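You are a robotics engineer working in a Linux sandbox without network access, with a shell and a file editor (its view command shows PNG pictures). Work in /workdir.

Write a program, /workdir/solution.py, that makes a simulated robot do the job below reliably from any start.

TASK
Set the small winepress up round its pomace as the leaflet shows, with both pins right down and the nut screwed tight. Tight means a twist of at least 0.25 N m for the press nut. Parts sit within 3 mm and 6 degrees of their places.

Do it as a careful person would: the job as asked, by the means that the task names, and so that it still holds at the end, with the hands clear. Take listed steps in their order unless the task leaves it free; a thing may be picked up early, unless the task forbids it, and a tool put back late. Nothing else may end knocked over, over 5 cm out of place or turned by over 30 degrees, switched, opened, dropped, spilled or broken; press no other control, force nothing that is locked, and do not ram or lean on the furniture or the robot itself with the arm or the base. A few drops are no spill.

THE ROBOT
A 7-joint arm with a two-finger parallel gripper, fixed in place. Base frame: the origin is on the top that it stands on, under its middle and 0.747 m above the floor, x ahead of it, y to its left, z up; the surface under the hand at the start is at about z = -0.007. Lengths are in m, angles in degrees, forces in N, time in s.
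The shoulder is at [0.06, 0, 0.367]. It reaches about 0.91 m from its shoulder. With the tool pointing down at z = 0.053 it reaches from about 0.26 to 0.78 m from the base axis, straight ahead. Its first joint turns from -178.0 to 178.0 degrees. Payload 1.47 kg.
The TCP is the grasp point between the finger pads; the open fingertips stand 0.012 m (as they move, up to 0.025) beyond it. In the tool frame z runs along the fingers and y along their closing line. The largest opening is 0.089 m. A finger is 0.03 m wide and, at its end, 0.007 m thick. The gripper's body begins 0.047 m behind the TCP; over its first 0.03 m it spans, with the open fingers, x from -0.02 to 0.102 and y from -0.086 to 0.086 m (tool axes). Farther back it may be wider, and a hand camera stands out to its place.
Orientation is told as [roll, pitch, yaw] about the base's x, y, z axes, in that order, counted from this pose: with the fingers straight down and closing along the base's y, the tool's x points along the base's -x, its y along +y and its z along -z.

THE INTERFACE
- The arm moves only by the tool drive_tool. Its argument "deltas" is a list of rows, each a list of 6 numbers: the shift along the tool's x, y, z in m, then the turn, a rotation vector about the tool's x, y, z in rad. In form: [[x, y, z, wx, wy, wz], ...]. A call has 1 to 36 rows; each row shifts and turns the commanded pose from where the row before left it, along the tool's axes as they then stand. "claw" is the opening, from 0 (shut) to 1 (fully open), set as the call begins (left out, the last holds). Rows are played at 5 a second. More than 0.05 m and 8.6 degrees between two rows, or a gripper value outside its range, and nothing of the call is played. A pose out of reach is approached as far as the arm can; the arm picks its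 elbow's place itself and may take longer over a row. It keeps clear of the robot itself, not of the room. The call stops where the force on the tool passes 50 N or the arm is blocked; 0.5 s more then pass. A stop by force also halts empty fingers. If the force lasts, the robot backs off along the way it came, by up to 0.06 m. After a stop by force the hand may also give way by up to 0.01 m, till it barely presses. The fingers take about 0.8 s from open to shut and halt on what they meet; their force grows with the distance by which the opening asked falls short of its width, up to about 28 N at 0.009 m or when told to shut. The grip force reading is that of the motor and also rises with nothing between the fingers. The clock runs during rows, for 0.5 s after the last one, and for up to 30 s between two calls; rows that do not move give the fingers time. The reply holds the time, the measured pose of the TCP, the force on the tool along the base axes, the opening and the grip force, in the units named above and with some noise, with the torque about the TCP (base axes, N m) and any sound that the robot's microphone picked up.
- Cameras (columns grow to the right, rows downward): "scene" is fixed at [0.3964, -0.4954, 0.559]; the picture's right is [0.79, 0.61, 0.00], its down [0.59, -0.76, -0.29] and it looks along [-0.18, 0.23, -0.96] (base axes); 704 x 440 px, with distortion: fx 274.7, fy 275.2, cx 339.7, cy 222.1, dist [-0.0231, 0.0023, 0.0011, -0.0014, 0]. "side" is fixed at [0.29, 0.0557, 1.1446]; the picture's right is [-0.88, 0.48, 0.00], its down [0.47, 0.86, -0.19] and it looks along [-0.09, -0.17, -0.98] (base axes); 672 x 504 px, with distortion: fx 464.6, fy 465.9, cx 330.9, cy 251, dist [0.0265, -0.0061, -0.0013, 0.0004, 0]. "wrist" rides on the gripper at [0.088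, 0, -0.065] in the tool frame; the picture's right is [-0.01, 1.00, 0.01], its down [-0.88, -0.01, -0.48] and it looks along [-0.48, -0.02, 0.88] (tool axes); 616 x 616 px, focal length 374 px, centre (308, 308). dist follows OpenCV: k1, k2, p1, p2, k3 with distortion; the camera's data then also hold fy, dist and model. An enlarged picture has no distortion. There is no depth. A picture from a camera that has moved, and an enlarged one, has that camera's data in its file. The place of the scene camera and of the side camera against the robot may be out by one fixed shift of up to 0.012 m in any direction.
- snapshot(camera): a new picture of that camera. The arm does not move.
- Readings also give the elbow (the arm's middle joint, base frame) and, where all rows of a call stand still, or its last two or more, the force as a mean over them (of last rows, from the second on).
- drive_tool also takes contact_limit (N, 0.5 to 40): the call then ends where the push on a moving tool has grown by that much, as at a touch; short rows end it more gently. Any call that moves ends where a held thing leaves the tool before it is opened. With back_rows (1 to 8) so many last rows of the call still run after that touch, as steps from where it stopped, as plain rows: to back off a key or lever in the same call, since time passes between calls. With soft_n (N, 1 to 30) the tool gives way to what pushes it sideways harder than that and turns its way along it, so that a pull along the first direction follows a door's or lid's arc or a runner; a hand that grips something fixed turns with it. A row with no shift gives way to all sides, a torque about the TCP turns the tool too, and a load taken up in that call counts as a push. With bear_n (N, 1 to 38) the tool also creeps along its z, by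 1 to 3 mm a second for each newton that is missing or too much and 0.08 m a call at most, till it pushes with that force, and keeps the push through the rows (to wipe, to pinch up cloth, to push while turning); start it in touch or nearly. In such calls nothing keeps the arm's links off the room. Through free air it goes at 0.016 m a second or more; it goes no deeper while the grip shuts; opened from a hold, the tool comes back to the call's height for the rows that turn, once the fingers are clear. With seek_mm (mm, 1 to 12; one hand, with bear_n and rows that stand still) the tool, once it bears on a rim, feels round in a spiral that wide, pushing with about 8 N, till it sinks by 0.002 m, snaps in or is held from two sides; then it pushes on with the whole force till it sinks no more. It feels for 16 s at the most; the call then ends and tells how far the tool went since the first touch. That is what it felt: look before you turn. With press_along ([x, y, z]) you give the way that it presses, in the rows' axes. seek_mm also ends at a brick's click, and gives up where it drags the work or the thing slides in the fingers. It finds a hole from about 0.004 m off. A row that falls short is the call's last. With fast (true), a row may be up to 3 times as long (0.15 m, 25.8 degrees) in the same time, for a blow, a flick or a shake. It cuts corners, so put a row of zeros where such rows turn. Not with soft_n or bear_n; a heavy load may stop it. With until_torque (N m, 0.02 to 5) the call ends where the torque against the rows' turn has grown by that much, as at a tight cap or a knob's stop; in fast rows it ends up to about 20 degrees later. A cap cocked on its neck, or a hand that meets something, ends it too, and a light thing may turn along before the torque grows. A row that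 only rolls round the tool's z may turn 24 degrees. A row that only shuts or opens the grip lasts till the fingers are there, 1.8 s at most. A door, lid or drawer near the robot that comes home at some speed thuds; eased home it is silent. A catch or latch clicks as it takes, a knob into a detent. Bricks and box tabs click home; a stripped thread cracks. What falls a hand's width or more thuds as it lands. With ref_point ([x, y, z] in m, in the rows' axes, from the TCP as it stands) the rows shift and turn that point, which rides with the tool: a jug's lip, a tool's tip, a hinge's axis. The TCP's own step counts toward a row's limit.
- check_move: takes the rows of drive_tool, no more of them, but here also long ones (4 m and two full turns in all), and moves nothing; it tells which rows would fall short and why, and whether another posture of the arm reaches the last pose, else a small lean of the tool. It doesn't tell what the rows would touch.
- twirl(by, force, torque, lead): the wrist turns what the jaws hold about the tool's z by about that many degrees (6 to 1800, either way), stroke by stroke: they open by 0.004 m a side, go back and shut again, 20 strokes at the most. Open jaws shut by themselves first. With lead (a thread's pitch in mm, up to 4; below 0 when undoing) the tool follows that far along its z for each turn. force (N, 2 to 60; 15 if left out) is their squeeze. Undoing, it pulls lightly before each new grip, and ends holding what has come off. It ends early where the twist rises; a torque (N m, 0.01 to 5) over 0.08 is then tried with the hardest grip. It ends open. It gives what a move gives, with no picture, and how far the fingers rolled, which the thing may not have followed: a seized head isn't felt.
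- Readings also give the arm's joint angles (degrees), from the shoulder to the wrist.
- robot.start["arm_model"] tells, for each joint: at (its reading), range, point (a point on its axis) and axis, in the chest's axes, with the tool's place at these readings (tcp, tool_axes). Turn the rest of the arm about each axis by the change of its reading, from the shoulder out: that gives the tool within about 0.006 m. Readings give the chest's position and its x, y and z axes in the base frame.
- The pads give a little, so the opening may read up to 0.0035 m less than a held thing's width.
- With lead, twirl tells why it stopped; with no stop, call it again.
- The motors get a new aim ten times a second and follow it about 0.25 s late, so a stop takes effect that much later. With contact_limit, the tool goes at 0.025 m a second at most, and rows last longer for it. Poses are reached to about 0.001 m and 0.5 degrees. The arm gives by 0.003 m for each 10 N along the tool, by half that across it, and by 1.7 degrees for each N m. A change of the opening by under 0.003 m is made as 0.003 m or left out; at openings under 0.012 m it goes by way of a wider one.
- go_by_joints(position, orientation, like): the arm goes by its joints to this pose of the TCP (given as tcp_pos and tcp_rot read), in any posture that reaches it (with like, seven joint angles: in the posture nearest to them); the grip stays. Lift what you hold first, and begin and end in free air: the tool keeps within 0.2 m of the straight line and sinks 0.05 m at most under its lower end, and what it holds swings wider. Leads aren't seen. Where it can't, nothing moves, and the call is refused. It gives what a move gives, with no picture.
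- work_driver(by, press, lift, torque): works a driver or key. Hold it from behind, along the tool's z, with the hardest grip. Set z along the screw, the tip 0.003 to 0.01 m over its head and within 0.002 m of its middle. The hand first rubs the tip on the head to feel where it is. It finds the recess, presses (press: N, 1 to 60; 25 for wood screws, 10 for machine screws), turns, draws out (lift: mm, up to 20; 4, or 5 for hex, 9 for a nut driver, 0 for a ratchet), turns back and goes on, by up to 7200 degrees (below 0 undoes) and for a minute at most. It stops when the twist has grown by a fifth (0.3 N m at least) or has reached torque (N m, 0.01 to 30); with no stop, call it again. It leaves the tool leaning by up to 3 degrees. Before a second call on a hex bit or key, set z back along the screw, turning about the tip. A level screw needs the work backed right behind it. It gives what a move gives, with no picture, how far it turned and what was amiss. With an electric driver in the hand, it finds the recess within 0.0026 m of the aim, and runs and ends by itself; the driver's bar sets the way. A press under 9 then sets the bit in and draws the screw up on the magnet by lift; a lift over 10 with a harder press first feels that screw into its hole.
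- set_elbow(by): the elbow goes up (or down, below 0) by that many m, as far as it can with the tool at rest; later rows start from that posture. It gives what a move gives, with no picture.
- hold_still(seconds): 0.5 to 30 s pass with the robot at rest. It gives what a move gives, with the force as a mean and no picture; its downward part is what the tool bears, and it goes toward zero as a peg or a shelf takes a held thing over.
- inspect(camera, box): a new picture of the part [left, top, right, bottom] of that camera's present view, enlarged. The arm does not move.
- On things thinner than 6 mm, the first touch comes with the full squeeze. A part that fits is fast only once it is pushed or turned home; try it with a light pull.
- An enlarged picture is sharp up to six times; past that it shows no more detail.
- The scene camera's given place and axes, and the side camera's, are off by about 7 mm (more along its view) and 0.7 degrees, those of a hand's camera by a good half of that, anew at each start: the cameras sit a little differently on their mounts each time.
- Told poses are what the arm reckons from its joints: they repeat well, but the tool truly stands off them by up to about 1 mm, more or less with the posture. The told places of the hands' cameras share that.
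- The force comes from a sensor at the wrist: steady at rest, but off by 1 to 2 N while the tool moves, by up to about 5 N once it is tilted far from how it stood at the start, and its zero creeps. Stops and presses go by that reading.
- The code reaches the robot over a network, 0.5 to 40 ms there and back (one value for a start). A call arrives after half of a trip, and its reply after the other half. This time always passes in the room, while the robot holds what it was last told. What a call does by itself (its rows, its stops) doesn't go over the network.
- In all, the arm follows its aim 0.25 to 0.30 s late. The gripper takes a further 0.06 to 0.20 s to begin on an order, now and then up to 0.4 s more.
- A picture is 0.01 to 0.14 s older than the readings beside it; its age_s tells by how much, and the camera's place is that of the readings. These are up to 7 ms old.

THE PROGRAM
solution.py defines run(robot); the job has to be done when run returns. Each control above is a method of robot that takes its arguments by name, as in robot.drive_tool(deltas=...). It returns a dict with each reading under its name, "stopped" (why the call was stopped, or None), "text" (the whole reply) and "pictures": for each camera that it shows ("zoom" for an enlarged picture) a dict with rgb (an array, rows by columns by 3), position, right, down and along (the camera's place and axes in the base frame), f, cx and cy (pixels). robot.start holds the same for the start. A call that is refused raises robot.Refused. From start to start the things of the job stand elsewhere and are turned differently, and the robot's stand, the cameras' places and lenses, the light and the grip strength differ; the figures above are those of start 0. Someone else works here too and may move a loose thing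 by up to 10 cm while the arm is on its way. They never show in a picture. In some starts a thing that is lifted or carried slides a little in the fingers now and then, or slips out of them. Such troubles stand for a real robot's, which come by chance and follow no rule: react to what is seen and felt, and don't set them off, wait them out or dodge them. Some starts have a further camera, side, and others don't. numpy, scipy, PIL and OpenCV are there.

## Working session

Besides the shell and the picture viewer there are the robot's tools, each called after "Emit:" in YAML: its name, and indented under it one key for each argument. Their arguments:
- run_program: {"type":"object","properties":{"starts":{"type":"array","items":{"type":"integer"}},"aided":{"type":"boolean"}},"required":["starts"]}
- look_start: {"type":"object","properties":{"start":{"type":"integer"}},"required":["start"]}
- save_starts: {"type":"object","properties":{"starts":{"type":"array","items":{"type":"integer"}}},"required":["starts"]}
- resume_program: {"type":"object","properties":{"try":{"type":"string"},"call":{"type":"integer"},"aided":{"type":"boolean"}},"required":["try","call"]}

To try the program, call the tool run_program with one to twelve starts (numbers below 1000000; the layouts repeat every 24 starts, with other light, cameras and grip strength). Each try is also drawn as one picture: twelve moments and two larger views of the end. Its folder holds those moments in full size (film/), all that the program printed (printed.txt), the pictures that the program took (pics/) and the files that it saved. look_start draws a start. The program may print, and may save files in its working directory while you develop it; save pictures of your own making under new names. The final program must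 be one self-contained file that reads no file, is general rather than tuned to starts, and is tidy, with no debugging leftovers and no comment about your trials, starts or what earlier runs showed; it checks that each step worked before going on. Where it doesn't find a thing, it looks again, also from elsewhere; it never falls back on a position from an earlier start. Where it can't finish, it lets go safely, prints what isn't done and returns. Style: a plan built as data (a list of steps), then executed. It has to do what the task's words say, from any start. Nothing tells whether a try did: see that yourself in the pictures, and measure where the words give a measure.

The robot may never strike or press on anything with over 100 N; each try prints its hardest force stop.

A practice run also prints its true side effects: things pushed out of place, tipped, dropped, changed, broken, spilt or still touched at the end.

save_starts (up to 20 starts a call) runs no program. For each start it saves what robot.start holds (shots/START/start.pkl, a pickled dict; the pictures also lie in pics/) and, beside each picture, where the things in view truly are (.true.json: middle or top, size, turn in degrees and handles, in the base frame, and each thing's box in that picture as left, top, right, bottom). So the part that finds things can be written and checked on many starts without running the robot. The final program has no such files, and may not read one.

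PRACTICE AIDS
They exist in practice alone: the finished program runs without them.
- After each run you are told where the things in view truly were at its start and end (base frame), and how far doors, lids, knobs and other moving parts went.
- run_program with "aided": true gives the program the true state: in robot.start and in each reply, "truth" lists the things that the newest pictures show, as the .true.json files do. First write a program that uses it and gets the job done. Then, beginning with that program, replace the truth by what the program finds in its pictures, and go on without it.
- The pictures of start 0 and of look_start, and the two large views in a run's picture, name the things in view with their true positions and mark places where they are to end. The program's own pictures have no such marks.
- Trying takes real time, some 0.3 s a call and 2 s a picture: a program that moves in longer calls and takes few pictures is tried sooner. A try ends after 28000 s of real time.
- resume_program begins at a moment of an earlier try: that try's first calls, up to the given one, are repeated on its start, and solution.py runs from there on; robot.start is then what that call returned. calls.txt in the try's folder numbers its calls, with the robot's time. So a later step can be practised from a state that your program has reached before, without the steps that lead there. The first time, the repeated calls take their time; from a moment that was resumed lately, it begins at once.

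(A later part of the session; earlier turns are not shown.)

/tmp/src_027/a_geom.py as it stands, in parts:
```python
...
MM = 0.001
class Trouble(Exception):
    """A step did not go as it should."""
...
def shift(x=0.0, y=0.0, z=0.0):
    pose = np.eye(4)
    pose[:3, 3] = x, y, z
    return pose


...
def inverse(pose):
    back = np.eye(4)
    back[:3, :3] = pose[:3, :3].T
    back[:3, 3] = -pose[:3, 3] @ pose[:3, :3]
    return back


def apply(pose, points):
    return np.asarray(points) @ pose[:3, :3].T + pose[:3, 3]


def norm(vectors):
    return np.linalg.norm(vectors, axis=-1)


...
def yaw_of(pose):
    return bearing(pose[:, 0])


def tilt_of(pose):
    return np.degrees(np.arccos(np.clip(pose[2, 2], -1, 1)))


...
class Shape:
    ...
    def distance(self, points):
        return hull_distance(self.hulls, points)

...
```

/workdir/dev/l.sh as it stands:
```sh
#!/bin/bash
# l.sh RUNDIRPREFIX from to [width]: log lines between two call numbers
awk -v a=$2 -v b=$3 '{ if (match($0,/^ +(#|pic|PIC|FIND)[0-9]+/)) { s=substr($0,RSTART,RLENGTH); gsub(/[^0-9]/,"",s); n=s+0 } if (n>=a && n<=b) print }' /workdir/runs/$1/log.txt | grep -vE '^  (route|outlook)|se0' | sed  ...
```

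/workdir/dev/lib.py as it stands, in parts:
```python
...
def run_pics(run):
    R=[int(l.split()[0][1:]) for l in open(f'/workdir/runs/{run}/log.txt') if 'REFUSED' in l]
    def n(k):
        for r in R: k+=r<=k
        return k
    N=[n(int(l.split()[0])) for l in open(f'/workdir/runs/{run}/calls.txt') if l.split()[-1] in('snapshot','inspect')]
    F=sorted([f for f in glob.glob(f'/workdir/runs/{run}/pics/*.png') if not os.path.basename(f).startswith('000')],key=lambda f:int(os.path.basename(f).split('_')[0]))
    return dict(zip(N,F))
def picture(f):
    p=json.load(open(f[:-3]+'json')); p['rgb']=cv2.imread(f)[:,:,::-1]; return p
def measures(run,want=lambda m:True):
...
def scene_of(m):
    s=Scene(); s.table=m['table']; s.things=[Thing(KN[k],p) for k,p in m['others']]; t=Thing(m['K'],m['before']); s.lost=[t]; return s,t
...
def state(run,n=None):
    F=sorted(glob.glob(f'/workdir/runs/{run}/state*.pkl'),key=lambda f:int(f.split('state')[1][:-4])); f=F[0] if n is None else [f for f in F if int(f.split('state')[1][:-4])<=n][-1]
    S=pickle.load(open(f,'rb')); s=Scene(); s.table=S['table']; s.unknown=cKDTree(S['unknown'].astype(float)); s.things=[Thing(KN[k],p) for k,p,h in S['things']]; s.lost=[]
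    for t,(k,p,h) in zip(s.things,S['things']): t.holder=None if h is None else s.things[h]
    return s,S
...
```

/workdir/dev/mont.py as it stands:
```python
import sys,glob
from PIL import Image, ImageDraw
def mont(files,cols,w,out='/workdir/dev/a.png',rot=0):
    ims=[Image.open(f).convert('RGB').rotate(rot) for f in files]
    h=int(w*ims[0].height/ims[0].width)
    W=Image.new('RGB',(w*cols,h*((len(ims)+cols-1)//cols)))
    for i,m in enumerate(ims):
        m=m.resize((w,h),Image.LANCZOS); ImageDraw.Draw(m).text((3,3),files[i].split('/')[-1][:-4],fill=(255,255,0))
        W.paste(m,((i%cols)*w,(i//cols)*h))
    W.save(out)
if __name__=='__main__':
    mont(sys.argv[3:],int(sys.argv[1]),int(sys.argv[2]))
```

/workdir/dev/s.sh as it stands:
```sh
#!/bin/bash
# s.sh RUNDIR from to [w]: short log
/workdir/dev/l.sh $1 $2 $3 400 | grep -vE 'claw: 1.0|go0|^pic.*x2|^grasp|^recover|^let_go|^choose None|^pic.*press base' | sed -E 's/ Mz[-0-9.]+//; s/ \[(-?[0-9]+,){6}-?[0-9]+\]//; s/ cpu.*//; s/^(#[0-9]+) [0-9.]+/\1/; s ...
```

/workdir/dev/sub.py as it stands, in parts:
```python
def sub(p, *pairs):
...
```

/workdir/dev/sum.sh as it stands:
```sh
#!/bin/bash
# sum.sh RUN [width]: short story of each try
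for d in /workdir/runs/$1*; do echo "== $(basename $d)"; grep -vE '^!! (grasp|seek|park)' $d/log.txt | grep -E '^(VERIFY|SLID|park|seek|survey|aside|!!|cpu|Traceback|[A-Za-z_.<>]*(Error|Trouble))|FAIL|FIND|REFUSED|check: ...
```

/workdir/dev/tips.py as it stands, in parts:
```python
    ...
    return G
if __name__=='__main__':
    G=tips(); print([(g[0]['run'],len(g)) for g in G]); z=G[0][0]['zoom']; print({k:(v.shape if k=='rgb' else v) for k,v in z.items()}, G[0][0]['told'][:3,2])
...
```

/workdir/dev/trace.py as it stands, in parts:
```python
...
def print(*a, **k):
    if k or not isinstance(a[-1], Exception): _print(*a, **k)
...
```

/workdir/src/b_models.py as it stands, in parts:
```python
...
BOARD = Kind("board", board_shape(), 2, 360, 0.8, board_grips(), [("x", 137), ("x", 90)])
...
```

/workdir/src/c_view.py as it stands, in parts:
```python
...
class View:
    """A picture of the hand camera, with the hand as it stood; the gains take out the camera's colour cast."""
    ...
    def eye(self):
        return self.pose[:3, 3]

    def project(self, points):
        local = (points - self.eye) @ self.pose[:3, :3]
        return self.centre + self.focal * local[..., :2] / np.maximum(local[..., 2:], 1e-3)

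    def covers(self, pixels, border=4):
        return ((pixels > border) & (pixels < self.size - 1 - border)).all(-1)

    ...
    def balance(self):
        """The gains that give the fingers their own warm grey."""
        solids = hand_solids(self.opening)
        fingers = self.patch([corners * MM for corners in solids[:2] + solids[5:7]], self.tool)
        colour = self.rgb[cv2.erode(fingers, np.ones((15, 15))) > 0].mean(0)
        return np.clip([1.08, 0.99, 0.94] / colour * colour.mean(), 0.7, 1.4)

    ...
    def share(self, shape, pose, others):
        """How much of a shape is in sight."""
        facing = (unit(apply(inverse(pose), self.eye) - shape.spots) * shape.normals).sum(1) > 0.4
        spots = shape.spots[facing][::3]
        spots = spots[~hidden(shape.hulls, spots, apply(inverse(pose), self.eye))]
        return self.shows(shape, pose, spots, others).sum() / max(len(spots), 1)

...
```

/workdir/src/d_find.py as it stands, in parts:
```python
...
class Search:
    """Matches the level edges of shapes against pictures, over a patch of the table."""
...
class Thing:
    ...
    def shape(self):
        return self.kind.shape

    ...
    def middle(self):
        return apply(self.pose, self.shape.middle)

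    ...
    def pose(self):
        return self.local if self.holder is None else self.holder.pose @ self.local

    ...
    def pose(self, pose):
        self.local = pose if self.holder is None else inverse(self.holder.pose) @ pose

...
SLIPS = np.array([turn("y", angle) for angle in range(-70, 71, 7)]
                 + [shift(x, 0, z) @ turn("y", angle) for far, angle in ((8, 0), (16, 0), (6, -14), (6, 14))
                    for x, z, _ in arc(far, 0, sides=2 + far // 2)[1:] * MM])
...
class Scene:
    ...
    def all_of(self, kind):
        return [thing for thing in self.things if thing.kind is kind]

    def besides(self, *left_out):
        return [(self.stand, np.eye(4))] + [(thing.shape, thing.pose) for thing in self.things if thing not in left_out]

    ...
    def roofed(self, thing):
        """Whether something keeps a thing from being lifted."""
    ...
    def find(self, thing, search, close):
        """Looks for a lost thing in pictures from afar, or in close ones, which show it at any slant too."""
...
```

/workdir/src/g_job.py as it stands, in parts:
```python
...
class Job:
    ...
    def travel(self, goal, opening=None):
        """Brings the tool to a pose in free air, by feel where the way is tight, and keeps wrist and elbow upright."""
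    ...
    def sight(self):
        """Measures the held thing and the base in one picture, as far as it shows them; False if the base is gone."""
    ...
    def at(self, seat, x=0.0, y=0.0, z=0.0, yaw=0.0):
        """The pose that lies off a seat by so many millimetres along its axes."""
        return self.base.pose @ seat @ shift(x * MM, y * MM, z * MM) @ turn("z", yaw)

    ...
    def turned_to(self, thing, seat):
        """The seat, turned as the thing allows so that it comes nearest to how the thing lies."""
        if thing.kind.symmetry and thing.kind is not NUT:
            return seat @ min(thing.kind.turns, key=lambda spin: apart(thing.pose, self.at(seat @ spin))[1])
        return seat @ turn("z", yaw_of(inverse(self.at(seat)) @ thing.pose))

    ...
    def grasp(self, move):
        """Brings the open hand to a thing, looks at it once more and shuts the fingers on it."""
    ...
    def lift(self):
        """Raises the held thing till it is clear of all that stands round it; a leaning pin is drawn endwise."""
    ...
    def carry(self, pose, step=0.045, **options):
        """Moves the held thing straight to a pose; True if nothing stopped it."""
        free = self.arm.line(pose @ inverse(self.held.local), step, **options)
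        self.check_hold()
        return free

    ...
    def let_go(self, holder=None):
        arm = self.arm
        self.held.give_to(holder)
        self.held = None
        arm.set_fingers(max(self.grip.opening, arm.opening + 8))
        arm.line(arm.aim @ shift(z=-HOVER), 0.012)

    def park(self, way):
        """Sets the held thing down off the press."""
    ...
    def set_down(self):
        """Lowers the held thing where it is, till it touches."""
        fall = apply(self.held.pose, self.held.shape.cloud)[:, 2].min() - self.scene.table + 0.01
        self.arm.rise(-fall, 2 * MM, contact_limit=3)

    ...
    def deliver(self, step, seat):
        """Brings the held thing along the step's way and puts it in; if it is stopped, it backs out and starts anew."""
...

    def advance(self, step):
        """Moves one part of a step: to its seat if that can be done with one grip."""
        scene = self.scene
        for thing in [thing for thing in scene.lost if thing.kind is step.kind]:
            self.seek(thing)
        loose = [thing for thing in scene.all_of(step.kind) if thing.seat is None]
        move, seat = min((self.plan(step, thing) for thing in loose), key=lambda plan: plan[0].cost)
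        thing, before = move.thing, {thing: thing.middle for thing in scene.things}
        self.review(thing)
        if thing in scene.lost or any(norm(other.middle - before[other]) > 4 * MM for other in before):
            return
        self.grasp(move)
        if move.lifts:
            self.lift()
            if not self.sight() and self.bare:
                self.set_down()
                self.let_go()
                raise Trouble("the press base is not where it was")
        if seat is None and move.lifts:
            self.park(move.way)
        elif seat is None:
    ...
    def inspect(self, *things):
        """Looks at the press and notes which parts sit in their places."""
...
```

```bash
cd /workdir && grep -h "END" runs/02[5-8]_start*/log.txt | sed 's/.*END//' | awk '{for(i=1;i<=NF;i++){v=$i+0; k=int((i-1)/2); if(i==10)k=5; s[k]+=v*v; n[k]++; if(v>2.2)c[k]=c[k]" "v}} END{for(k=0;k<6;k++)print k,n[k],sqrt(s[k]/n[k]),c[k]}'; grep -n "VERIFY\|lead" runs/028_start87/log.txt | tr '\n' ';'; echo; dev/s.sh 028_start87 62 98 170
```

```text
0 52 55.0556  396.9 2.8 2.3 2.9
1 52 54.3431  2.3 275.3 278.6 7.7 2.3 2.4
2 52 67.7035  301.1 384.2 2.3 2.3
3 52 133.831  420.9 541.9 548 400.2
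4 26 94.7905  335.6 347.8
5 26 115.958  354.1 473.5
108:VERIFY cage half 2.1/0.4 NO n0@80;153:VERIFY cage half 1.9/0.4 n1@107;214:VERIFY cage half 0.8/0.5 n2@149;260:  lead [1.4 0.4];288:VERIFY pin 0.9/0.0 n3@198;329:  lead [-0.6 -0.3];359:VERIFY pin 1.5/0.0 n4@246;418:VERIFY board 0.6/0.1 n5@284;477:VERIFY board 0.5/0.2 n6@322;538:VERIFY block 0.8/0.2 n7@361;637:VERIFY block 1.8/0.0 n8@427;696:VERIFY plate 0.3/0.4 n9@468;853:VERIFY nut 0.3/0.4 n10@597;
#62 dr8 {cl3} H[-1.0 22.4 106.5 -0.2 0.1 0.2] F[0.2,0.3,-1.9] o12.9 g28 
pic63x1 cage half (held) 0.88 d=[0.4 -0.1 -0.1 0 0.1 0] at[-0.5 22.5 106.4 -0.2 0 0.2] err[0.5 0.5 -1.7] yaw0.2 tilt 0.2/0
#64 dr4 {cl6} H[0.8 21.6 107.3 -0.2 -0.1 0.2] F[0.1,0.1,-2.2] o12.9 g28 
#65 dr15 {cl3} H[-0.2 21.7 48.3 -0.2 0 0.2] F[0.1,0.2,-2.2] o12.9 g28 
pic66x1 cage half (held) 0.89 d=[-0.3 -0.1 0.4 0 -0.1 -0.1] at[-0.7 21.9 48.1 -0.1 0.1 0.2] err[1.0 0.3 -2.1] yaw0.3 tilt 0.2/0
#67 dr30 {cl3} H[0.8 22.6 44.8 -0.1 0 0.2] F[-0.1,0.6,-2.2] o12.9 g27 row 4: touch
#68 dr8 {cl6} H[-0.2 0 44.0 -0.1 0 -0.1] F[0.5,0.5,-0.3] o12.9 g28 
pic69x1 cage half (held) 0.88 d=[-0.4 0 -0.5 0.1 -0.1 -0.1] at[-0.4 0.3 44.4 -0.1 0 -0.2] err[0.6 0.1 -1.5] yaw0.3 tilt 0.2/0
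#70 dr4 {cl6} H[-1.0 -0.8 45.1 0 0 -0.1] F[0.5,0,-2.4] o12.9 g28 
#71 dr4 {cl6} H[0.1 -0.2 45.3 0 0 -0.1] F[0.3,0,-2.3] o12.9 g28 
#72 dr28 {cl3} H[0.4 0.7 44.8 0 0 -0.1] F[0.1,0.2,-2.1] o12.9 g28 row 2: touch
VERIFY cage half 2.1/0.4 NO n0@80
advance ['cage halves']
slide cost 4.4 g58 w12 pick[-14 297 153 -63 35 0] put[-13 296 152 -63 35 0]
choose cost 19.7 g59 w12 pick[-45 435 106 137 35 0] put[-32 188 152 -45 35 0]
pic88x1 cage half 0.86 d=[-0.9 0.4 -0.4 0.1 0 0.2] at[0.7 0.5 44.9 0.1 -0.1 0.2] err[0.3 0.1 -1.3] yaw-0.5 tilt 0.2/0
#90 dr10 {cl4} T[5.9 67.1 160.0 0.3 32.7 0.1] F[0.1,0.1,0] o21.8 g0 
#91 dr1 {claw: 0} T[5.9 67.0 160.0 0.4 32.7 0.1] F[-0.1,0.1,0] o13.3 g28 
#92 dr28 {cl3} H[0.6 0.6 44.8 0.1 -0.1 0.1] F[0.2,0.1,0.2] o13.3 g28 row 2: touch
#93 dr1 {cl6} H[0.4 0.5 44.7 0.1 -0.1 0] F[0.9,-0.4,-0.1] o13.3 g28 
pic94x1 cage half (held) 0.93 d=[-0.1 -0.4 0.2 0 -0.2 0.7] at[-0.9 0.2 45.0 -0.5 0.1 0.3] err[0 1.1 -2.3] yaw-0.2 tilt 0.2/0
#95 dr4 {cl6} H[-0.8 -0.9 45.3 -0.1 0 0.2] F[0.1,0,-0.3] o13.3 g28 
#96 dr4 {cl6} H[0.5 0 45.4 -0.1 0 0.2] F[-0.1,-0.1,-0.1] o13.3 g28 
#97 dr28 {cl3} H[0.4 0.3 44.9 -0.1 0.1 0.2] F[-0.3,0.1,0.1] o13.3 g27 row 3: touch
```

```bash
cd /workdir && grep -n "TRAY_FLOOR.*=" src/b_models.py | head -2; grep -i "pic\(6[0-9]\|[789][0-9]\|1[0-9][0-9]\|2[0-4][0-9]\)x[0-9] \(press base\|cage half\)" runs/028_start87/log.txt | grep -v held | awk 'NR<=9 || /x2/' | cut -c1-150 | sed 's/tilt.*//' | head -24
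```

```text
58:TRAY_FLOOR, POMACE_TOP, SPINDLE_TOP, SOCKET_X = 45.0, 119.5, 218.0, 85.0
77:    fillers = [("red", lathe([(113, 40), (113, TRAY_FLOOR)], sides=36)),
  pic60x1 press base 0.90 d=[-0.1 -0.2 0.0 -0.0 0.0 0.0] at[0.0 0.0 0.0 -0.0 0.0 0.0] err[0.2 -0.7 19.0] yaw-0.6 
  pic63x1 press base 0.83 d=[0.2 0.1 -0.0 0.0 0.0 -0.0] at[0.0 0.0 0.0 0.0 0.0 0.0] err[0.4 -0.9 19.0] yaw-0.6 
  pic66x1 press base 0.77 d=[-0.1 -0.0 -0.0 0.0 -0.0 -0.0] at[0.0 0.0 0.0 0.0 0.0 0.0] err[0.4 -0.8 18.9] yaw-0.6 
  pic69x1 press base 0.83 d=[-0.0 -0.1 -0.0 0.0 0.0 -0.0] at[0.0 0.0 0.0 -0.0 0.0 0.0] err[0.3 -0.8 18.9] yaw-0.6 
  pic80x2 press base 0.93 d=[0.2 -0.1 0.0 0.1 0.0 -0.1] at[0.0 0.0 0.0 -0.0 0.0 0.0] err[-0.0 -1.2 19.0] yaw-0.7 
  pic80x2 cage half 0.81 d=[1.4 0.4 0.1 0.1 -0.3 -0.0] at[1.8 1.1 45.0 -0.0 -0.2 -0.3] err[0.5 -1.0 -0.9] yaw-0.7 
  pic85x2 press base 0.92 d=[0.2 0.2 -0.1 -0.0 -0.1 0.1] at[0.0 0.0 0.0 0.0 -0.0 0.0] err[0.2 -1.1 18.8] yaw-0.6 
  pic85x2 cage half 0.81 d=[-0.2 -1.0 0.4 -0.5 0.1 -0.0] at[1.6 0.0 45.3 -0.1 -0.1 0.3] err[0.2 -1.0 -0.9] yaw-0.7 
  pic88x1 cage half 0.86 d=[-0.9 0.4 -0.4 0.1 0.0 0.2] at[0.7 0.5 44.9 0.1 -0.1 0.2] err[0.3 0.1 -1.3] yaw-0.5 
  pic107x2 press base 0.91 d=[0.1 0.1 0.1 0.0 0.1 -0.0] at[0.0 0.0 0.0 0.0 0.0 0.0] err[-0.2 -1.0 18.9] yaw-0.7 
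  pic107x2 cage half 0.79 d=[1.4 0.0 0.3 0.6 -0.2 0.0] at[1.9 0.3 45.2 -0.1 -0.1 -0.3] err[0.6 -0.1 -0.7] yaw0.3 
  pic112x2 cage half 0.86 d=[0.2 -0.7 0.4 -0.0 0.0 -0.1] at[234.8 -35.6 -0.3 -11.5 -0.1 0.2] err[-0.2 -1.2 -1.5] yaw-0.2 
  pic149x2 press base 0.85 d=[-0.0 -0.3 0.2 -0.0 0.0 -0.0] at[0.0 0.0 0.0 0.0 0.0 0.0] err[-0.3 -1.1 19.1] yaw-0.7 
  pic149x2 cage half 0.79 d=[-0.5 -0.5 0.5 -0.2 0.3 0.2] at[1.4 -0.2 45.5 0.1 0.2 -0.1] err[0.1 -0.0 -0.3] yaw0.4 
  pic149x2 cage half 0.80 d=[-0.1 -0.6 1.2 -0.3 -0.2 0.4] at[0.2 0.0 45.6 -179.5 0.3 0.0] err[-1.3 -0.1 -0.4] yaw-0.2 
  pic198x2 press base 0.89 d=[0.7 0.0 -0.1 0.0 -0.0 0.2] at[0.0 0.0 0.0 0.0 0.0 -0.0] err[0.4 -1.4 19.0] yaw-0.6 
  pic198x2 cage half 0.80 d=[0.0 0.3 0.4 0.0 0.1 -0.3] at[1.0 -0.3 45.3 -179.9 -0.2 -0.0] err[-0.9 -0.7 -0.9] yaw-0.5 
  pic246x2 press base 0.90 d=[-0.9 0.0 0.1 -0.0 -0.0 -0.0] at[0.0 0.0 0.0 0.0 0.0 -0.0] err[-0.1 -0.5 19.1] yaw-0.6 
```

```bash
cd /workdir && python3 - <<'E'
exec(open('/workdir/dev/sub.py').read())
sub('src/d_find.py','((8, 0), (16, 0), (6, -14), (6, 14))','((8, 0), (16, 0), (24, 0), (6, -14), (6, 14))')
sub('src/g_job.py',
'''        self.grasp(move)
        if move.lifts:…    def inspect(''','''        seen = thing.pose[:3, 3]
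        self.grasp(move)
        if move.lifts:
            self.lift()
            if not self.sight() and self.bare:
                self.set_down()
                self.let_go()
                raise Trouble("the press base is not where it was")
        if seat is None and move.lifts:
            self.park(move.way)
        elif seat is None:
            self.carry(shift(z=MM) @ move.way[-1], contact_limit=6)
            self.let_go()
        elif move.lifts:
            self.travel(move.way[0] @ inverse(thing.local))
            self.deliver(step, self.turned_to(thing, seat))
        else:
            self.nudge(step, self.turned_to(thing, seat), seen)
        if seat is not None:
            thing.nudges = 0 if move.lifts else thing.nudges + 1
            self.inspect(thing)

''',
'''    def advance(self, step):''','''    def nudge(self, step, seat, seen):
        """Sets right the held thing that was seen beside its seat; a small miss may recur, so it aims a bit past."""
        miss = apply(inverse(self.at(seat)), seen)[:2]
        step.action(self, seat @ shift(*-miss / 2) if norm(miss) < 3.5 * MM else seat)

    def advance(self, step):''')
E
awk 'length>120' src/*.py; dev/build.sh dev/trace.py
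```

```text
(no output)
```

Emit:
run_program:
  starts: [88,89,90,91,92,93,95,97,98]
  aided: true

```text
start 88: the program ran to its end; ended at 1028 s after 605 calls; force stops 0; side effects: none; picture: runs/029_start88/film.png
truly, at the start (base frame, m): press base middle [0.275, -0.234, 0.104], turned -107.0 degrees; cage half middle [0.393, 0.006, 0.05], turned -18.0 degrees; cage half middle [0.394, -0.409, 0.05], turned 21.0 degrees; locking pin middle [0.33, -0.658, 0.059], turned -80.0 degrees; locking pin middle [0.38, -0.656, 0.059], turned -87.0 degrees; half-moon board middle [0.223, -0.019, 0.017], turned -68.0 degrees; press block middle [0.457, 0.152, 0.012], turned 58.0 degrees; half-moon board middle [0.297, 0.138, 0.017], turned 30.0 degrees; press block middle [0.165, 0.251, 0.012], turned 81.0 degrees; pressure plate middle [0.21, -0.428, 0.009], turned 150.0 degrees; press nut middle [0.195, -0.617, 0.01], turned 163.0 degrees; leaflet middle [0.618, -0.194, 0.128], turned -86.0 degrees; apple juice bottle middle [0.698, 0.215, 0.15], turned -87.0 degrees
truly, at the end (base frame, m): press base middle [0.275, -0.234, 0.104], turned -107.0 degrees; cage half middle [0.233, -0.221, 0.095], turned -106.0 degrees; cage half middle [0.293, -0.239, 0.095], turned 73.0 degrees; locking pin middle [0.239, -0.311, 0.102], turned -9.0 degrees; locking pin middle [0.287, -0.148, 0.102], turned 66.0 degrees; half-moon board middle [0.235, -0.223, 0.137], turned -107.0 degrees; press block middle [0.254, -0.259, 0.148], turned -107.0 degrees; half-moon board middle [0.292, -0.239, 0.137], turned 73.0 degrees; press block middle [0.272, -0.205, 0.148], turned 73.0 degrees; pressure plate middle [0.264, -0.231, 0.179], turned 108.0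 degrees; press nut middle [0.263, -0.231, 0.208], turned 51.0 degrees
The press is set up and its nut is tight.

start 89: the program ran to its end; ended at 565 s after 349 calls; force stops 0; side effects: none; picture: runs/029_start89/film.png
truly, at the start (base frame, m): press base middle [0.39, -0.27, 0.103], turned -76.0 degrees; cage half middle [0.392, 0.019, 0.049], turned -106.0 degrees; cage half middle [0.502, -0.499, 0.049], turned 90.0 degrees; locking pin middle [0.401, -0.7, 0.058], turned -84.0 degrees; locking pin middle [0.451, -0.701, 0.058], turned -90.0 degrees; half-moon board middle [0.182, -0.082, 0.016], turned -89.0 degrees; press block middle [0.286, -0.019, 0.011], turned 22.0 degrees; half-moon board middle [0.5, 0.249, 0.016], turned 11.0 degrees; press block middle [0.299, 0.085, 0.011], turned 8.0 degrees; pressure plate middle [0.203, -0.465, 0.008], turned 30.0 degrees; press nut middle [0.277, -0.61, 0.009], turned 28.0 degrees
truly, at the end (base frame, m): press base middle [0.39, -0.27, 0.103], turned -76.0 degrees; cage half middle [0.348, -0.282, 0.094], turned -75.0 degrees; cage half middle [0.409, -0.266, 0.094], turned 104.0 degrees; locking pin middle [0.4, -0.355, 0.101], turned 126.0 degrees; locking pin middle [0.356, -0.192, 0.101], turned -91.0 degrees; half-moon board middle [0.425, -0.028, 0.016], turned 16.0 degrees; press block middle [0.286, -0.019, 0.011], turned 22.0 degrees; half-moon board middle [0.407, -0.267, 0.136], turned 104.0 degrees; press block middle [0.299, 0.085, 0.011], turned 8.0 degrees; pressure plate middle [0.203, -0.465, 0.008], turned 30.0 degrees; press nut middle [0.277, -0.61, 0.009], turned 28.0 degrees
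Not done: boards, blocks, plate, nut

start 90: the program ran to its end; ended at 1083 s after 631 calls; force stops 0; side effects: none; picture: runs/029_start90/film.png
truly, at the start (base frame, m): press base middle [0.36, -0.048, 0.108], turned -121.0 degrees; cage half middle [0.431, 0.194, 0.054], turned -59.0 degrees; cage half middle [0.334, -0.306, 0.054], turned 178.0 degrees; locking pin middle [0.167, -0.485, 0.064], turned -105.0 degrees; locking pin middle [0.217, -0.478, 0.064], turned -107.0 degrees; half-moon board middle [0.18, 0.105, 0.022], turned -88.0 degrees; press block middle [0.435, 0.386, 0.016], turned -124.0 degrees; half-moon board middle [0.032, -0.254, 0.022], turned -4.0 degrees; press block middle [0.471, 0.473, 0.016], turned 81.0 degrees; pressure plate middle [0.056, -0.492, 0.013], turned 92.0 degrees; press nut middle [0.171, 0.267, 0.014], turned 125.0 degrees; leaflet middle [0.615, -0.141, 0.132], turned -94.0 degrees
truly, at the end (base frame, m): press base middle [0.36, -0.048, 0.108], turned -121.0 degrees; cage half middle [0.376, -0.057, 0.099], turned 59.0 degrees; cage half middle [0.322, -0.024, 0.099], turned -122.0 degrees; locking pin middle [0.393, 0.032, 0.106], turned 121.0 degrees; locking pin middle [0.304, -0.113, 0.106], turned 155.0 degrees; half-moon board middle [0.325, -0.026, 0.142], turned -121.0 degrees; press block middle [0.362, -0.017, 0.152], turned -121.0 degrees; half-moon board middle [0.375, -0.056, 0.142], turned 59.0 degrees; press block middle [0.334, -0.066, 0.152], turned 59.0 degrees; pressure plate middle [0.35, -0.041, 0.183], turned -166.0 degrees; press nut middle [0.349, -0.041, 0.212], turned -27.0 degrees; leaflet middle [0.615, -0.141, 0.132], turned -94.0 degrees
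The press is set up and its nut is tight.

start 91: the program ran to its end; ended at 995 s after 573 calls; force stops 0; side effects: none; picture: runs/029_start91/film.png
truly, at the start (base frame, m): press base middle [0.316, -0.231, 0.102], turned -90.0 degrees; cage half middle [0.383, 0.072, 0.048], turned -96.0 degrees; cage half middle [0.358, -0.437, 0.048], turned 177.0 degrees; locking pin middle [0.499, -0.655, 0.057], turned -72.0 degrees; locking pin middle [0.547, -0.639, 0.057], turned -72.0 degrees; half-moon board middle [0.225, -0.014, 0.015], turned -93.0 degrees; press block middle [0.305, 0.019, 0.01], turned 3.0 degrees; half-moon board middle [0.285, -0.598, 0.015], turned 114.0 degrees; press block middle [0.344, 0.255, 0.01], turned 170.0 degrees; pressure plate middle [0.185, -0.442, 0.007], turned 137.0 degrees; press nut middle [0.237, 0.137, 0.008], turned 100.0 degrees; apple juice bottle middle [0.693, 0.24, 0.148], turned -80.0 degrees; leaflet middle [0.598, -0.17, 0.126], turned -83.0 degrees; apple juice bottle middle [0.659, 0.402, 0.148], turned -67.0 degrees
truly, at the end (base frame, m): press base middle [0.316, -0.231, 0.102], turned -90.0 degrees; cage half middle [0.272, -0.232, 0.093], turned -90.0 degrees; cage half middle [0.335, -0.231, 0.093], turned 91.0 degrees; locking pin middle [0.304, -0.316, 0.1], turned 106.0 degrees; locking pin middle [0.303, -0.147, 0.1], turned -104.0 degrees; half-moon board middle [0.276, -0.231, 0.135], turned -90.0 degrees; press block middle [0.305, -0.202, 0.146], turned 90.0 degrees; half-moon board middle [0.334, -0.231, 0.135], turned 90.0 degrees; press block middle [0.304, -0.26, 0.146], turned 90.0 degrees; pressure plate middle [0.304, -0.231, 0.177], turned 49.0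 degrees; press nut middle [0.304, -0.231, 0.206], turned -113.0 degrees
The press is set up and its nut is tight.

start 92: the program ran to its end; ended at 983 s after 581 calls; force stops 0; side effects: none; picture: runs/029_start92/film.png
truly, at the start (base frame, m): press base middle [0.363, 0.029, 0.106], turned -135.0 degrees; cage half middle [0.626, 0.086, 0.052], turned -97.0 degrees; cage half middle [0.404, -0.243, 0.052], turned 49.0 degrees; locking pin middle [0.186, -0.228, 0.061], turned -111.0 degrees; locking pin middle [0.234, -0.248, 0.061], turned -147.0 degrees; half-moon board middle [0.518, 0.208, 0.019], turned -52.0 degrees; press block middle [0.556, 0.352, 0.014], turned -50.0 degrees; half-moon board middle [0.623, 0.458, 0.019], turned 96.0 degrees; press block middle [0.699, 0.307, 0.014], turned 105.0 degrees; pressure plate middle [0.203, -0.088, 0.011], turned 78.0 degrees; press nut middle [0.089, -0.21, 0.012], turned 143.0 degrees
truly, at the end (base frame, m): press base middle [0.363, 0.029, 0.106], turned -135.0 degrees; cage half middle [0.332, 0.06, 0.097], turned -136.0 degrees; cage half middle [0.376, 0.015, 0.097], turned 45.0 degrees; locking pin middle [0.294, -0.021, 0.104], turned -59.0 degrees; locking pin middle [0.414, 0.097, 0.104], turned 81.0 degrees; half-moon board middle [0.375, 0.017, 0.139], turned 45.0 degrees; press block middle [0.372, 0.057, 0.15], turned -136.0 degrees; half-moon board middle [0.332, 0.059, 0.139], turned -135.0 degrees; press block middle [0.334, 0.018, 0.15], turned 45.0 degrees; pressure plate middle [0.353, 0.037, 0.181], turned 62.0 degrees; press nut middle [0.354, 0.037, 0.21], turned -156.0 degrees
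The press is set up and its nut is tight.

start 93: the program ran to its end; ended at 1046 s after 637 calls; force stops 0; side effects: none; picture: runs/029_start93/film.png
truly, at the start (base frame, m): press base middle [0.355, 0.073, 0.099], turned -98.0 degrees; cage half middle [0.455, 0.298, 0.045], turned -67.0 degrees; cage half middle [0.402, -0.221, 0.045], turned 98.0 degrees; locking pin middle [0.292, -0.43, 0.055], turned -37.0 degrees; locking pin middle [0.333, -0.402, 0.055], turned -36.0 degrees; half-moon board middle [0.322, 0.255, 0.013], turned 169.0 degrees; press block middle [0.358, 0.395, 0.007], turned -96.0 degrees; half-moon board middle [0.217, -0.194, 0.013], turned -97.0 degrees; press block middle [0.388, 0.485, 0.007], turned 51.0 degrees; pressure plate middle [0.063, -0.216, 0.004], turned 9.0 degrees; press nut middle [0.202, 0.333, 0.005], turned 40.0 degrees; apple juice bottle middle [0.705, 0.53, 0.145], turned -68.0 degrees
truly, at the end (base frame, m): press base middle [0.355, 0.073, 0.099], turned -98.0 degrees; cage half middle [0.373, 0.071, 0.09], turned 82.0 degrees; cage half middle [0.311, 0.08, 0.09], turned -99.0 degrees; locking pin middle [0.33, -0.009, 0.097], turned -173.0 degrees; locking pin middle [0.355, 0.159, 0.097], turned 12.0 degrees; half-moon board middle [0.373, 0.071, 0.133], turned 81.0 degrees; press block middle [0.347, 0.104, 0.143], turned -99.0 degrees; half-moon board middle [0.314, 0.08, 0.133], turned -99.0 degrees; press block middle [0.337, 0.048, 0.143], turned 82.0 degrees; pressure plate middle [0.343, 0.075, 0.174], turned 78.0 degrees; press nut middle [0.342, 0.075, 0.203], turned -61.0 degrees
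The press is set up and its nut is tight.

start 95: the program ran to its end; ended at 949 s after 556 calls; force stops 0; side effects: none; picture: runs/029_start95/film.png
truly, at the start (base frame, m): press base middle [0.238, -0.227, 0.109], turned -138.0 degrees; cage half middle [0.479, -0.065, 0.055], turned 138.0 degrees; cage half middle [0.134, -0.424, 0.055], turned 56.0 degrees; locking pin middle [0.015, -0.521, 0.064], turned -127.0 degrees; locking pin middle [0.034, -0.567, 0.064], turned -176.0 degrees; half-moon board middle [0.247, 0.028, 0.022], turned -140.0 degrees; press block middle [0.422, 0.122, 0.017], turned -34.0 degrees; half-moon board middle [-0.09, -0.366, 0.022], turned -164.0 degrees; press block middle [0.635, 0.045, 0.017], turned 93.0 degrees; pressure plate middle [0.005, -0.238, 0.014], turned 143.0 degrees; press nut middle [0.338, 0.155, 0.015], turned -123.0 degrees; leaflet middle [0.562, -0.373, 0.132], turned -131.0 degrees
truly, at the end (base frame, m): press base middle [0.238, -0.227, 0.109], turned -138.0 degrees; cage half middle [0.209, -0.194, 0.1], turned -138.0 degrees; cage half middle [0.251, -0.24, 0.1], turned 42.0 degrees; locking pin middle [0.293, -0.16, 0.107], turned 133.0 degrees; locking pin middle [0.166, -0.273, 0.107], turned -154.0 degrees; half-moon board middle [0.21, -0.197, 0.142], turned -139.0 degrees; press block middle [0.252, -0.198, 0.152], turned 41.0 degrees; half-moon board middle [0.25, -0.239, 0.142], turned 41.0 degrees; press block middle [0.209, -0.236, 0.152], turned 42.0 degrees; pressure plate middle [0.23, -0.217, 0.183], turned -157.0 degrees; press nut middle [0.23, -0.217, 0.212], turned 109.0 degrees
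The press is set up and its nut is tight.

start 97: the program ran to its end; ended at 976 s after 561 calls; force stops 0; side effects: none; picture: runs/029_start97/film.png
truly, at the start (base frame, m): press base middle [0.38, -0.044, 0.103], turned -49.0 degrees; cage half middle [0.306, 0.253, 0.049], turned -43.0 degrees; cage half middle [0.703, -0.083, 0.049], turned 19.0 degrees; locking pin middle [0.738, -0.253, 0.059], turned -25.0 degrees; locking pin middle [0.761, -0.209, 0.059], turned -3.0 degrees; half-moon board middle [0.209, 0.114, 0.017], turned -138.0 degrees; press block middle [0.249, 0.408, 0.011], turned -70.0 degrees; half-moon board middle [0.155, 0.204, 0.017], turned -51.0 degrees; press block middle [0.023, 0.433, 0.011], turned -114.0 degrees; pressure plate middle [0.505, -0.168, 0.008], turned -61.0 degrees; press nut middle [0.581, -0.379, 0.009], turned -39.0 degrees; leaflet middle [0.553, 0.26, 0.127], turned -56.0 degrees
truly, at the end (base frame, m): press base middle [0.38, -0.044, 0.103], turned -49.0 degrees; cage half middle [0.394, -0.03, 0.094], turned 132.0 degrees; cage half middle [0.348, -0.072, 0.094], turned -48.0 degrees; locking pin middle [0.428, -0.116, 0.102], turned 93.0 degrees; locking pin middle [0.315, 0.011, 0.102], turned -13.0 degrees; half-moon board middle [0.393, -0.033, 0.137], turned 132.0 degrees; press block middle [0.389, -0.074, 0.147], turned 131.0 degrees; half-moon board middle [0.349, -0.072, 0.137], turned -49.0 degrees; press block middle [0.351, -0.031, 0.147], turned -49.0 degrees; pressure plate middle [0.371, -0.052, 0.178], turned -66.0 degrees; press nut middle [0.37, -0.052, 0.207], turned 51.0 degrees
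The press is set up and its nut is tight.

start 98: the program ran to its end; ended at 935 s after 528 calls; force stops 0; side effects: none; picture: runs/029_start98/film.png
truly, at the start (base frame, m): press base middle [0.342, -0.197, 0.104], turned -78.0 degrees; cage half middle [0.414, 0.146, 0.05], turned 158.0 degrees; cage half middle [0.444, -0.43, 0.05], turned 86.0 degrees; locking pin middle [0.308, -0.58, 0.059], turned -67.0 degrees; locking pin middle [0.354, -0.56, 0.059], turned -51.0 degrees; half-moon board middle [0.277, -0.002, 0.017], turned -161.0 degrees; press block middle [0.316, 0.286, 0.012], turned -61.0 degrees; half-moon board middle [0.101, -0.456, 0.017], turned 44.0 degrees; press block middle [0.438, 0.289, 0.012], turned -118.0 degrees; pressure plate middle [0.317, -0.427, 0.009], turned -109.0 degrees; press nut middle [0.472, 0.04, 0.01], turned 8.0 degrees; leaflet middle [0.621, -0.255, 0.127], turned -92.0 degrees; apple juice bottle middle [0.669, 0.279, 0.15], turned -128.0 degrees
truly, at the end (base frame, m): press base middle [0.342, -0.197, 0.104], turned -78.0 degrees; cage half middle [0.299, -0.206, 0.095], turned -78.0 degrees; cage half middle [0.361, -0.193, 0.095], turned 102.0 degrees; locking pin middle [0.347, -0.283, 0.102], turned 20.0 degrees; locking pin middle [0.312, -0.117, 0.102], turned 27.0 degrees; half-moon board middle [0.301, -0.205, 0.137], turned -79.0 degrees; press block middle [0.336, -0.229, 0.148], turned 102.0 degrees; half-moon board middle [0.36, -0.194, 0.137], turned 102.0 degrees; press block middle [0.324, -0.172, 0.148], turned -79.0 degrees; pressure plate middle [0.329, -0.199, 0.179], turned -83.0 degrees; press nut middle [0.33, -0.2, 0.208], turned -100.0 degrees
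The press is set up and its nut is tight.
```

```bash
cd /workdir; dev/sum.sh 029 80 40 | sed 's/SLID[0-9]* [a-z ]* [0-9]mm [0-9]deg[^;]*; //g; s/survey@2; //' | cut -c1-700; tail -22 runs/029_start89/log.txt | cut -c1-220
```

```text
== 029_start88
#175 the held thing left the tool; !! fingers do not hold the pin; seek ['pin']@182; FIND191 pin True 0.86; park@305; !! fingers do not hold the board; seek ['board']@337; FIND346 board True 0.85; V nut 0.3/0.4 n10@605; cpu 126 END 0.6 1.0 1.0 1.4 1.3 0.7 2.1 1.6 1.2 0.7; 
== 029_start89
park@253; #278 the held thing left the tool; !! fingers do not hold the board; FIND291 board True 0.85; !! hand cannot get at the board; cpu 132 END 1.7 0.7 1.6 2.0 267.1/88deg 1.2 277.9/82deg 364.9/84deg 310.4 403.6; 
== 029_start90
park@277; V block 2.5/0.4 NO n6@365; !! fingers do not hold the block; seek ['block']@412; FIND429 block True 0.95; park@441; V nut 0.7/0.3 n10@631; cpu 118 END 1.3 1.1 0.7 2.1 1.5 1.3 1.8 1.0/180deg 0.9 0.6; 
== 029_start91
SLID230 board 21mm 2deg 0.98 e[0.1 0.8 0.2]; #231 the held thing left the tool; !! fingers do not hold the board; seek ['board']@236; FIND247 board True 0.86; park@296; V nut 0.2/0.4 n10@573; cpu 123 END 1.1 0.5 0.5 1.1 2.0 1.0 1.8 1.1 0.5 0.5; 
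== 029_start92
V block 2.5/0.3 NO n6@317; #354 heard: thud | the held thing left the tool; !! fingers do not hold the block; FIND364 block True 0.94; park@380; #380 the held thing left the tool; !! fingers do not hold the block; FIND394 block True 0.96; V nut 0.9/0.2 n10@581; cpu 112 END 0.7 0.8 1.3 1.0 0.0 1.3 2.1 0.4/180deg 1.4 0.9; 
== 029_start93
!! pin has slid too far in the fingers; aside ['pin', '']@144; park@144; #146 heard: thud | the held thing left the tool; seek ['pin']@152; FIND169 pin True 0.86; SLID233 pin 2mm 10deg 0.83 e[0.7 -2.3 -10.3]; SLID241 pin 1mm 13deg 0.93 e[0.8 -1.3 1.8]; #474 the held thing left the tool; !! fingers do not hold the plate; FIND490 plate True 0.94; V nut 0.5/0.6 n10@637; cpu 119 END 1.5 0.8 0.9 0.6 1.6 1.6 1.6 2.0 0.5 0.7; 
== 029_start95
park@276; V nut 0.4/0.1 n10@556; cpu 100 END 0.8 1.5 0.9 1.7 1.2 0.9 2.1 1.1 1.3 1.3; 
== 029_start97
park@371; V nut 0.5/0.7 n10@561; cpu 101 END 1.4 2.0 2.0 1.4 1.0 1.3 0.7 1.2 0.5 0.6; 
== 029_start98
PIC52x1 cage half FAIL 0.09; !! cage half is not where it was; PIC102x2 cage half FAIL 0.07; FIND106 cage half True 0.87; V nut 0.4/0.6 n10@528; cpu 117 END 0.6 0.1 0.5 0.6 0.7 1.5 2.1 0.2 1.0 0.5; 
advance ['boards'] (next call 343)
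  slide None cpu 2.0
!! advance: the hand cannot get at the board
recover [] (next call 343)
  outlook [-47 400 332 68 -20 0] cpu 0.2
  route [(3, 0, -50, 394, 317), (1, 0, -47, 400, 332)] cpu 0.0
 #343 556.7 dr3 {claw: 1.0} T[11.0 -72.3 323.2 96.4 2.5 -26.0] F[-0.1,-0.9,-0.3] Mz0.04 o88.7 g0 
 #344 557.5 dr1 {claw: 1.0} T[5.8 -48.6 337.6 95.9 1.9 -19.1] F[0.3,-0.6,0.1] Mz0.03 o88.7 g0 
  outlook [-61 374 273 81 -50 0] cpu 0.2
  route [(3, 0, -57, 381, 288), (1, 0, -61, 374, 273)] cpu 0.0
 #346 558.9 dr3 {claw: 1.0} T[16.0 -120.4 294.0 96.6 4.0 -38.5] F[-0.4,-0.6,-0.1] Mz0.04 o88.7 g0 
 #347 559.7 dr1 {claw: 1.0} T[16.2 -144.0 279.5 96.4 4.5 -43.5] F[-0.5,-0.5,0.0] Mz0.03 o88.7 g0 
  pic348x2 press base 0.93 d=[0.0 -0.2 0.0 0.0 -0.1 -0.1] at[0.0 0.0 0.0 0.0 -0.0 -0.0] err[-0.3 -1.4 20.2] yaw0.4 tilt 0.1/0
  pic348x2 cage half 0.78 d=[0.2 -0.2 -0.3 -0.1 -0.1 0.2] at[0.9 -1.4 44.7 -179.8 -0.3 0.5] err[-2.0 -1.3 0.1] yaw-0.4 tilt 0.5/0
  pic348x2 board 0.92 d=[-0.0 0.1 -0.3 -0.0 0.1 0.1] at[0.8 0.6 119.7 -0.2 -0.4 -0.4] err[-0.1 -0.8 0.6] yaw0.2 tilt 0.5/0
  PIC348x2 pin 0.63 d=[0.1 0.0 -0.3 0.0 0.0 -0.0] at[86.1 0.4 47.7 0.2 -0.7 0.1] err[-0.5 -1.9 0.3] yaw-21.4 tilt 0.7/0
  PIC348x2 pin 0.61 d=[0.0 -0.0 -0.2 0.0 0.0 0.0] at[-85.2 0.1 47.8 179.9 0.3 -0.3] err[0.6 -0.2 0.6] yaw15.3 tilt 0.5/0
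advance ['boards'] (next call 349)
  slide None cpu 1.9
!! advance: the hand cannot get at the board
 #349 565.4 dr3 T[16.0 -143.7 329.9 96.4 4.6 -43.5] F[0.2,-0.7,0.1] Mz0.08 o88.7 g0 
cpu 132 END 1.7 0.7 1.6 2.0 267.1/88deg 1.2 277.9/82deg 364.9/84deg 310.4 403.6
```

```bash
cd /workdir && grep -n "FIND291" runs/029_start89/log.txt | cut -c1-200; awk '/def slide/,/def stops/' src/f_plan.py; cat > /tmp/d.py <<'E'
exec(open('/workdir/dev/lib.py').read())
s,S=state('029_start89',340)
t=[t for t in s.all_of(BOARD) if t.holder is None][0]; print(t.middle,tilt_of(t.pose),s.roofed(t))
body=apply(t.pose,t.shape.cloud)
for o in s.things:
    if o is t: continue
    d=[o.shape.distance(apply(inverse(o.pose),body+[0,0,r])).min()*1000 for r in (0,.02,.04,.06)]
    if min(d)<30: print(o.kind.name,np.array(d),o.pose[:3,3],yaw_of(o.pose))
E
OMP_NUM_THREADS=1 python3 /tmp/d.py; python3 dev/mont.py 1 700 runs/029_start89/m291_findboard.jpg
```

```text
441:  FIND291 board close=True ok=True 0.85 at[-18.1 -55.0 2.6 129.5 -2.8 -2.7] err[-112.0 15.0 -119.2] yaw-50.1 tilt 3.9/0 cpu 1
    def slide(self, thing, grips, goals):
        """The cheapest move that slides a thing straight to one of the goals, each a pose and its cost."""
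        cloud, spins = self.scene.cloud(thing), thing.kind.turns
        known = cKDTree(cloud)
        holds = list(itertools.product(grips, range(len(spins))))
        strains = dict(zip(holds, self.strain([thing.pose @ spins[spin] @ grip.tool for grip, spin in holds], known)))

        @lru_cache(maxsize=None)
        def taking(grip, spin):
            return self.effort(grip, [thing.pose @ spins[spin]], cloud, known)

        def rough(option):
            (grip, spin), (_, cost) = option
            return grip.cost + strains[grip, spin] + cost

        def extra(option):
            (grip, spin), (goal, _) = option
            way = [pose @ spins[spin] for pose in between(thing.pose, goal, 0.02)]
            return taking(grip, spin) + (self.effort(grip, way, cloud, known) if taking(grip, spin) < np.inf else 0)

        best, cost = cheapest(itertools.product(holds, goals), rough, extra)
        if best is None:
            return None
        (grip, spin), (goal, _) = best
        return Move(thing, grip, spins[spin], spins[spin], [goal], cost, lifts=False)

    def lanes(self, thing):
        """Poses to which a thing can slide, each with a cost for how cramped or far it lies there."""
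        scene, body, goals = self.scene, apply(thing.pose, thing.shape.cloud), []
        round_it = cKDTree(np.vstack([scene.cloud(thing), scene.unknown.data]))
        least = min(round_it.query(body)[0].min() - MM, 0.008)
        for angle, length in itertools.product(range(0, 360, 20), (0.04, 0.07, 0.11)):
            way = apply(turn("z", angle), [length, 0, 0])
            gaps = [round_it.query(body + share * way)[0].min() for share in np.linspace(0.1, 1, 8)]
            if min(gaps) > least and gaps[-1] > 0.008:
                distance = norm((thing.middle + way - self.kinematics.shoulder)[:2])
                cost = 100 * (max(abs(distance - 0.48) - 0.16, 0) - min(gaps[-1], 0.06))
                goals.append((shift(*way) @ thing.pose, cost + 20 * scene.under_stand(body + way)))
        return goals

    def stops(self, thing, tilts, count=2):
[ 0.3  -0.25  0.02] 3.8859283561049422 True
press base [-2.5  -2.23 -5.75 -6.6 ] [ 0.38 -0.27 -0.01] -75.51590332042989
cage half [14.12  7.02 -4.06 -4.09] [ 0.38 -0.28  0.04] 104.48882124821984
cage half [27.21 13.39 12.88 12.88] [ 0.38 -0.27  0.04] -75.89538874516063
pin [36.15 29.67 25.76 25.57] [ 0.36 -0.19  0.04] 104.35153888764613
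```

View /workdir/dev/a.png

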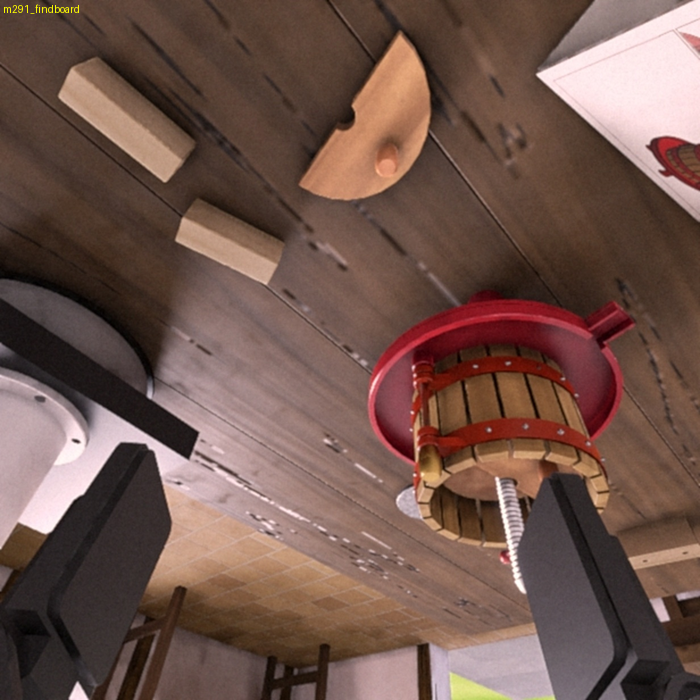

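```bash
cd /workdir && cat > /tmp/e.py <<'E'
exec(open('/workdir/dev/lib.py').read())
def views_of(run,m):
    p0=picture(f'/workdir/runs/{run}/pics/000_wrist.png'); v=m['V'][0]
    v0=View(p0,np.eye(4),np.eye(4),89); v0.tool=v0.told@inverse(v.told)@v.tool; g=v0.balance(); P=run_pics(run)
    return [View(picture(P[n]),m['mount'],tt,o,g) for n,tt,o in m['views']]
if __name__=='__main__':
  run='029_start89'
  for m in measures(run,lambda m:m.get('find')):
    s,t=scene_of(m); c=t.middle[:2]; V=views_of(run,m); print(t.middle)
    j=s.judge
    def J(k,p,*a):
        r=j(k,p,*a)
        if r[0]>.55 or norm(apply(p,k.shape.middle)[:2]-[.425,-.028])<.02: print(apply(p,k.shape.middle),round(r[0],2),r[1] is not None and np.array([v.share(k.shape,r[1],s.besides()) for v in V]),[round(v.covers(v.project(apply(p,k.shape.coarse))).mean(),1) for v in V])
        return r
    s.judge=J; s.find(t,Search(V,c-.27,c+.27,s.table,.0025),True)
E
OMP_NUM_THREADS=1 python3 /tmp/e.py | sed 's/np.float64//g'; dev/s.sh 029_start89 272 282 150
```

```text
[ 0.39 -0.06  0.08]
[ 0.42 -0.03  0.02] 0.0 False [(0.0), (0.0), (1.0), (1.0)]
[ 0.29 -0.25  0.02] 1.06 [0. 0. 0. 0.] [(1.0), (1.0), (1.0), (1.0)]
pic272x1 board 0.90 d=[0.1 -0.5 0.1 0 0 0] at[-339.9 143.3 0 -59.3 -0.1 -0.3] err[-0.2 -0.1 0.7] yaw-0.1 tilt 0.3/0
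#274 dr11 {cl4} T[-303.9 164.7 53.7 -149.7 8.5 5.0] F[0.2,-0.3,-0.1] o25.2 g0 
#275 dr1 {claw: 0} T[-304.0 164.7 53.7 -149.6 8.5 5.0] F[0.4,0.1,-0.2] o14.8 g28 
#276 dr5 {cl12} H[-340.0 142.6 20.1 -59.4 -0.2 -0.2] F[0.1,-0.1,-0.9] o14.8 g28 
pic277x1 board (held) 0.88 d=[-0.6 0.2 0.3 -0.2 0 -0.3] at[-339.6 143.1 19.6 -59.2 0 -0.4] err[-0.4 -0.5 0.4] yaw0.1 tilt 0.5/0
#278 dr9 H[-232.0 75.0 66.3 -103.6 -0.4 0.1] F[0.3,-0.3,-0.3] o0.0 g20 row 8: the held thing left the tool
!! advance: the fingers do not hold the board
```

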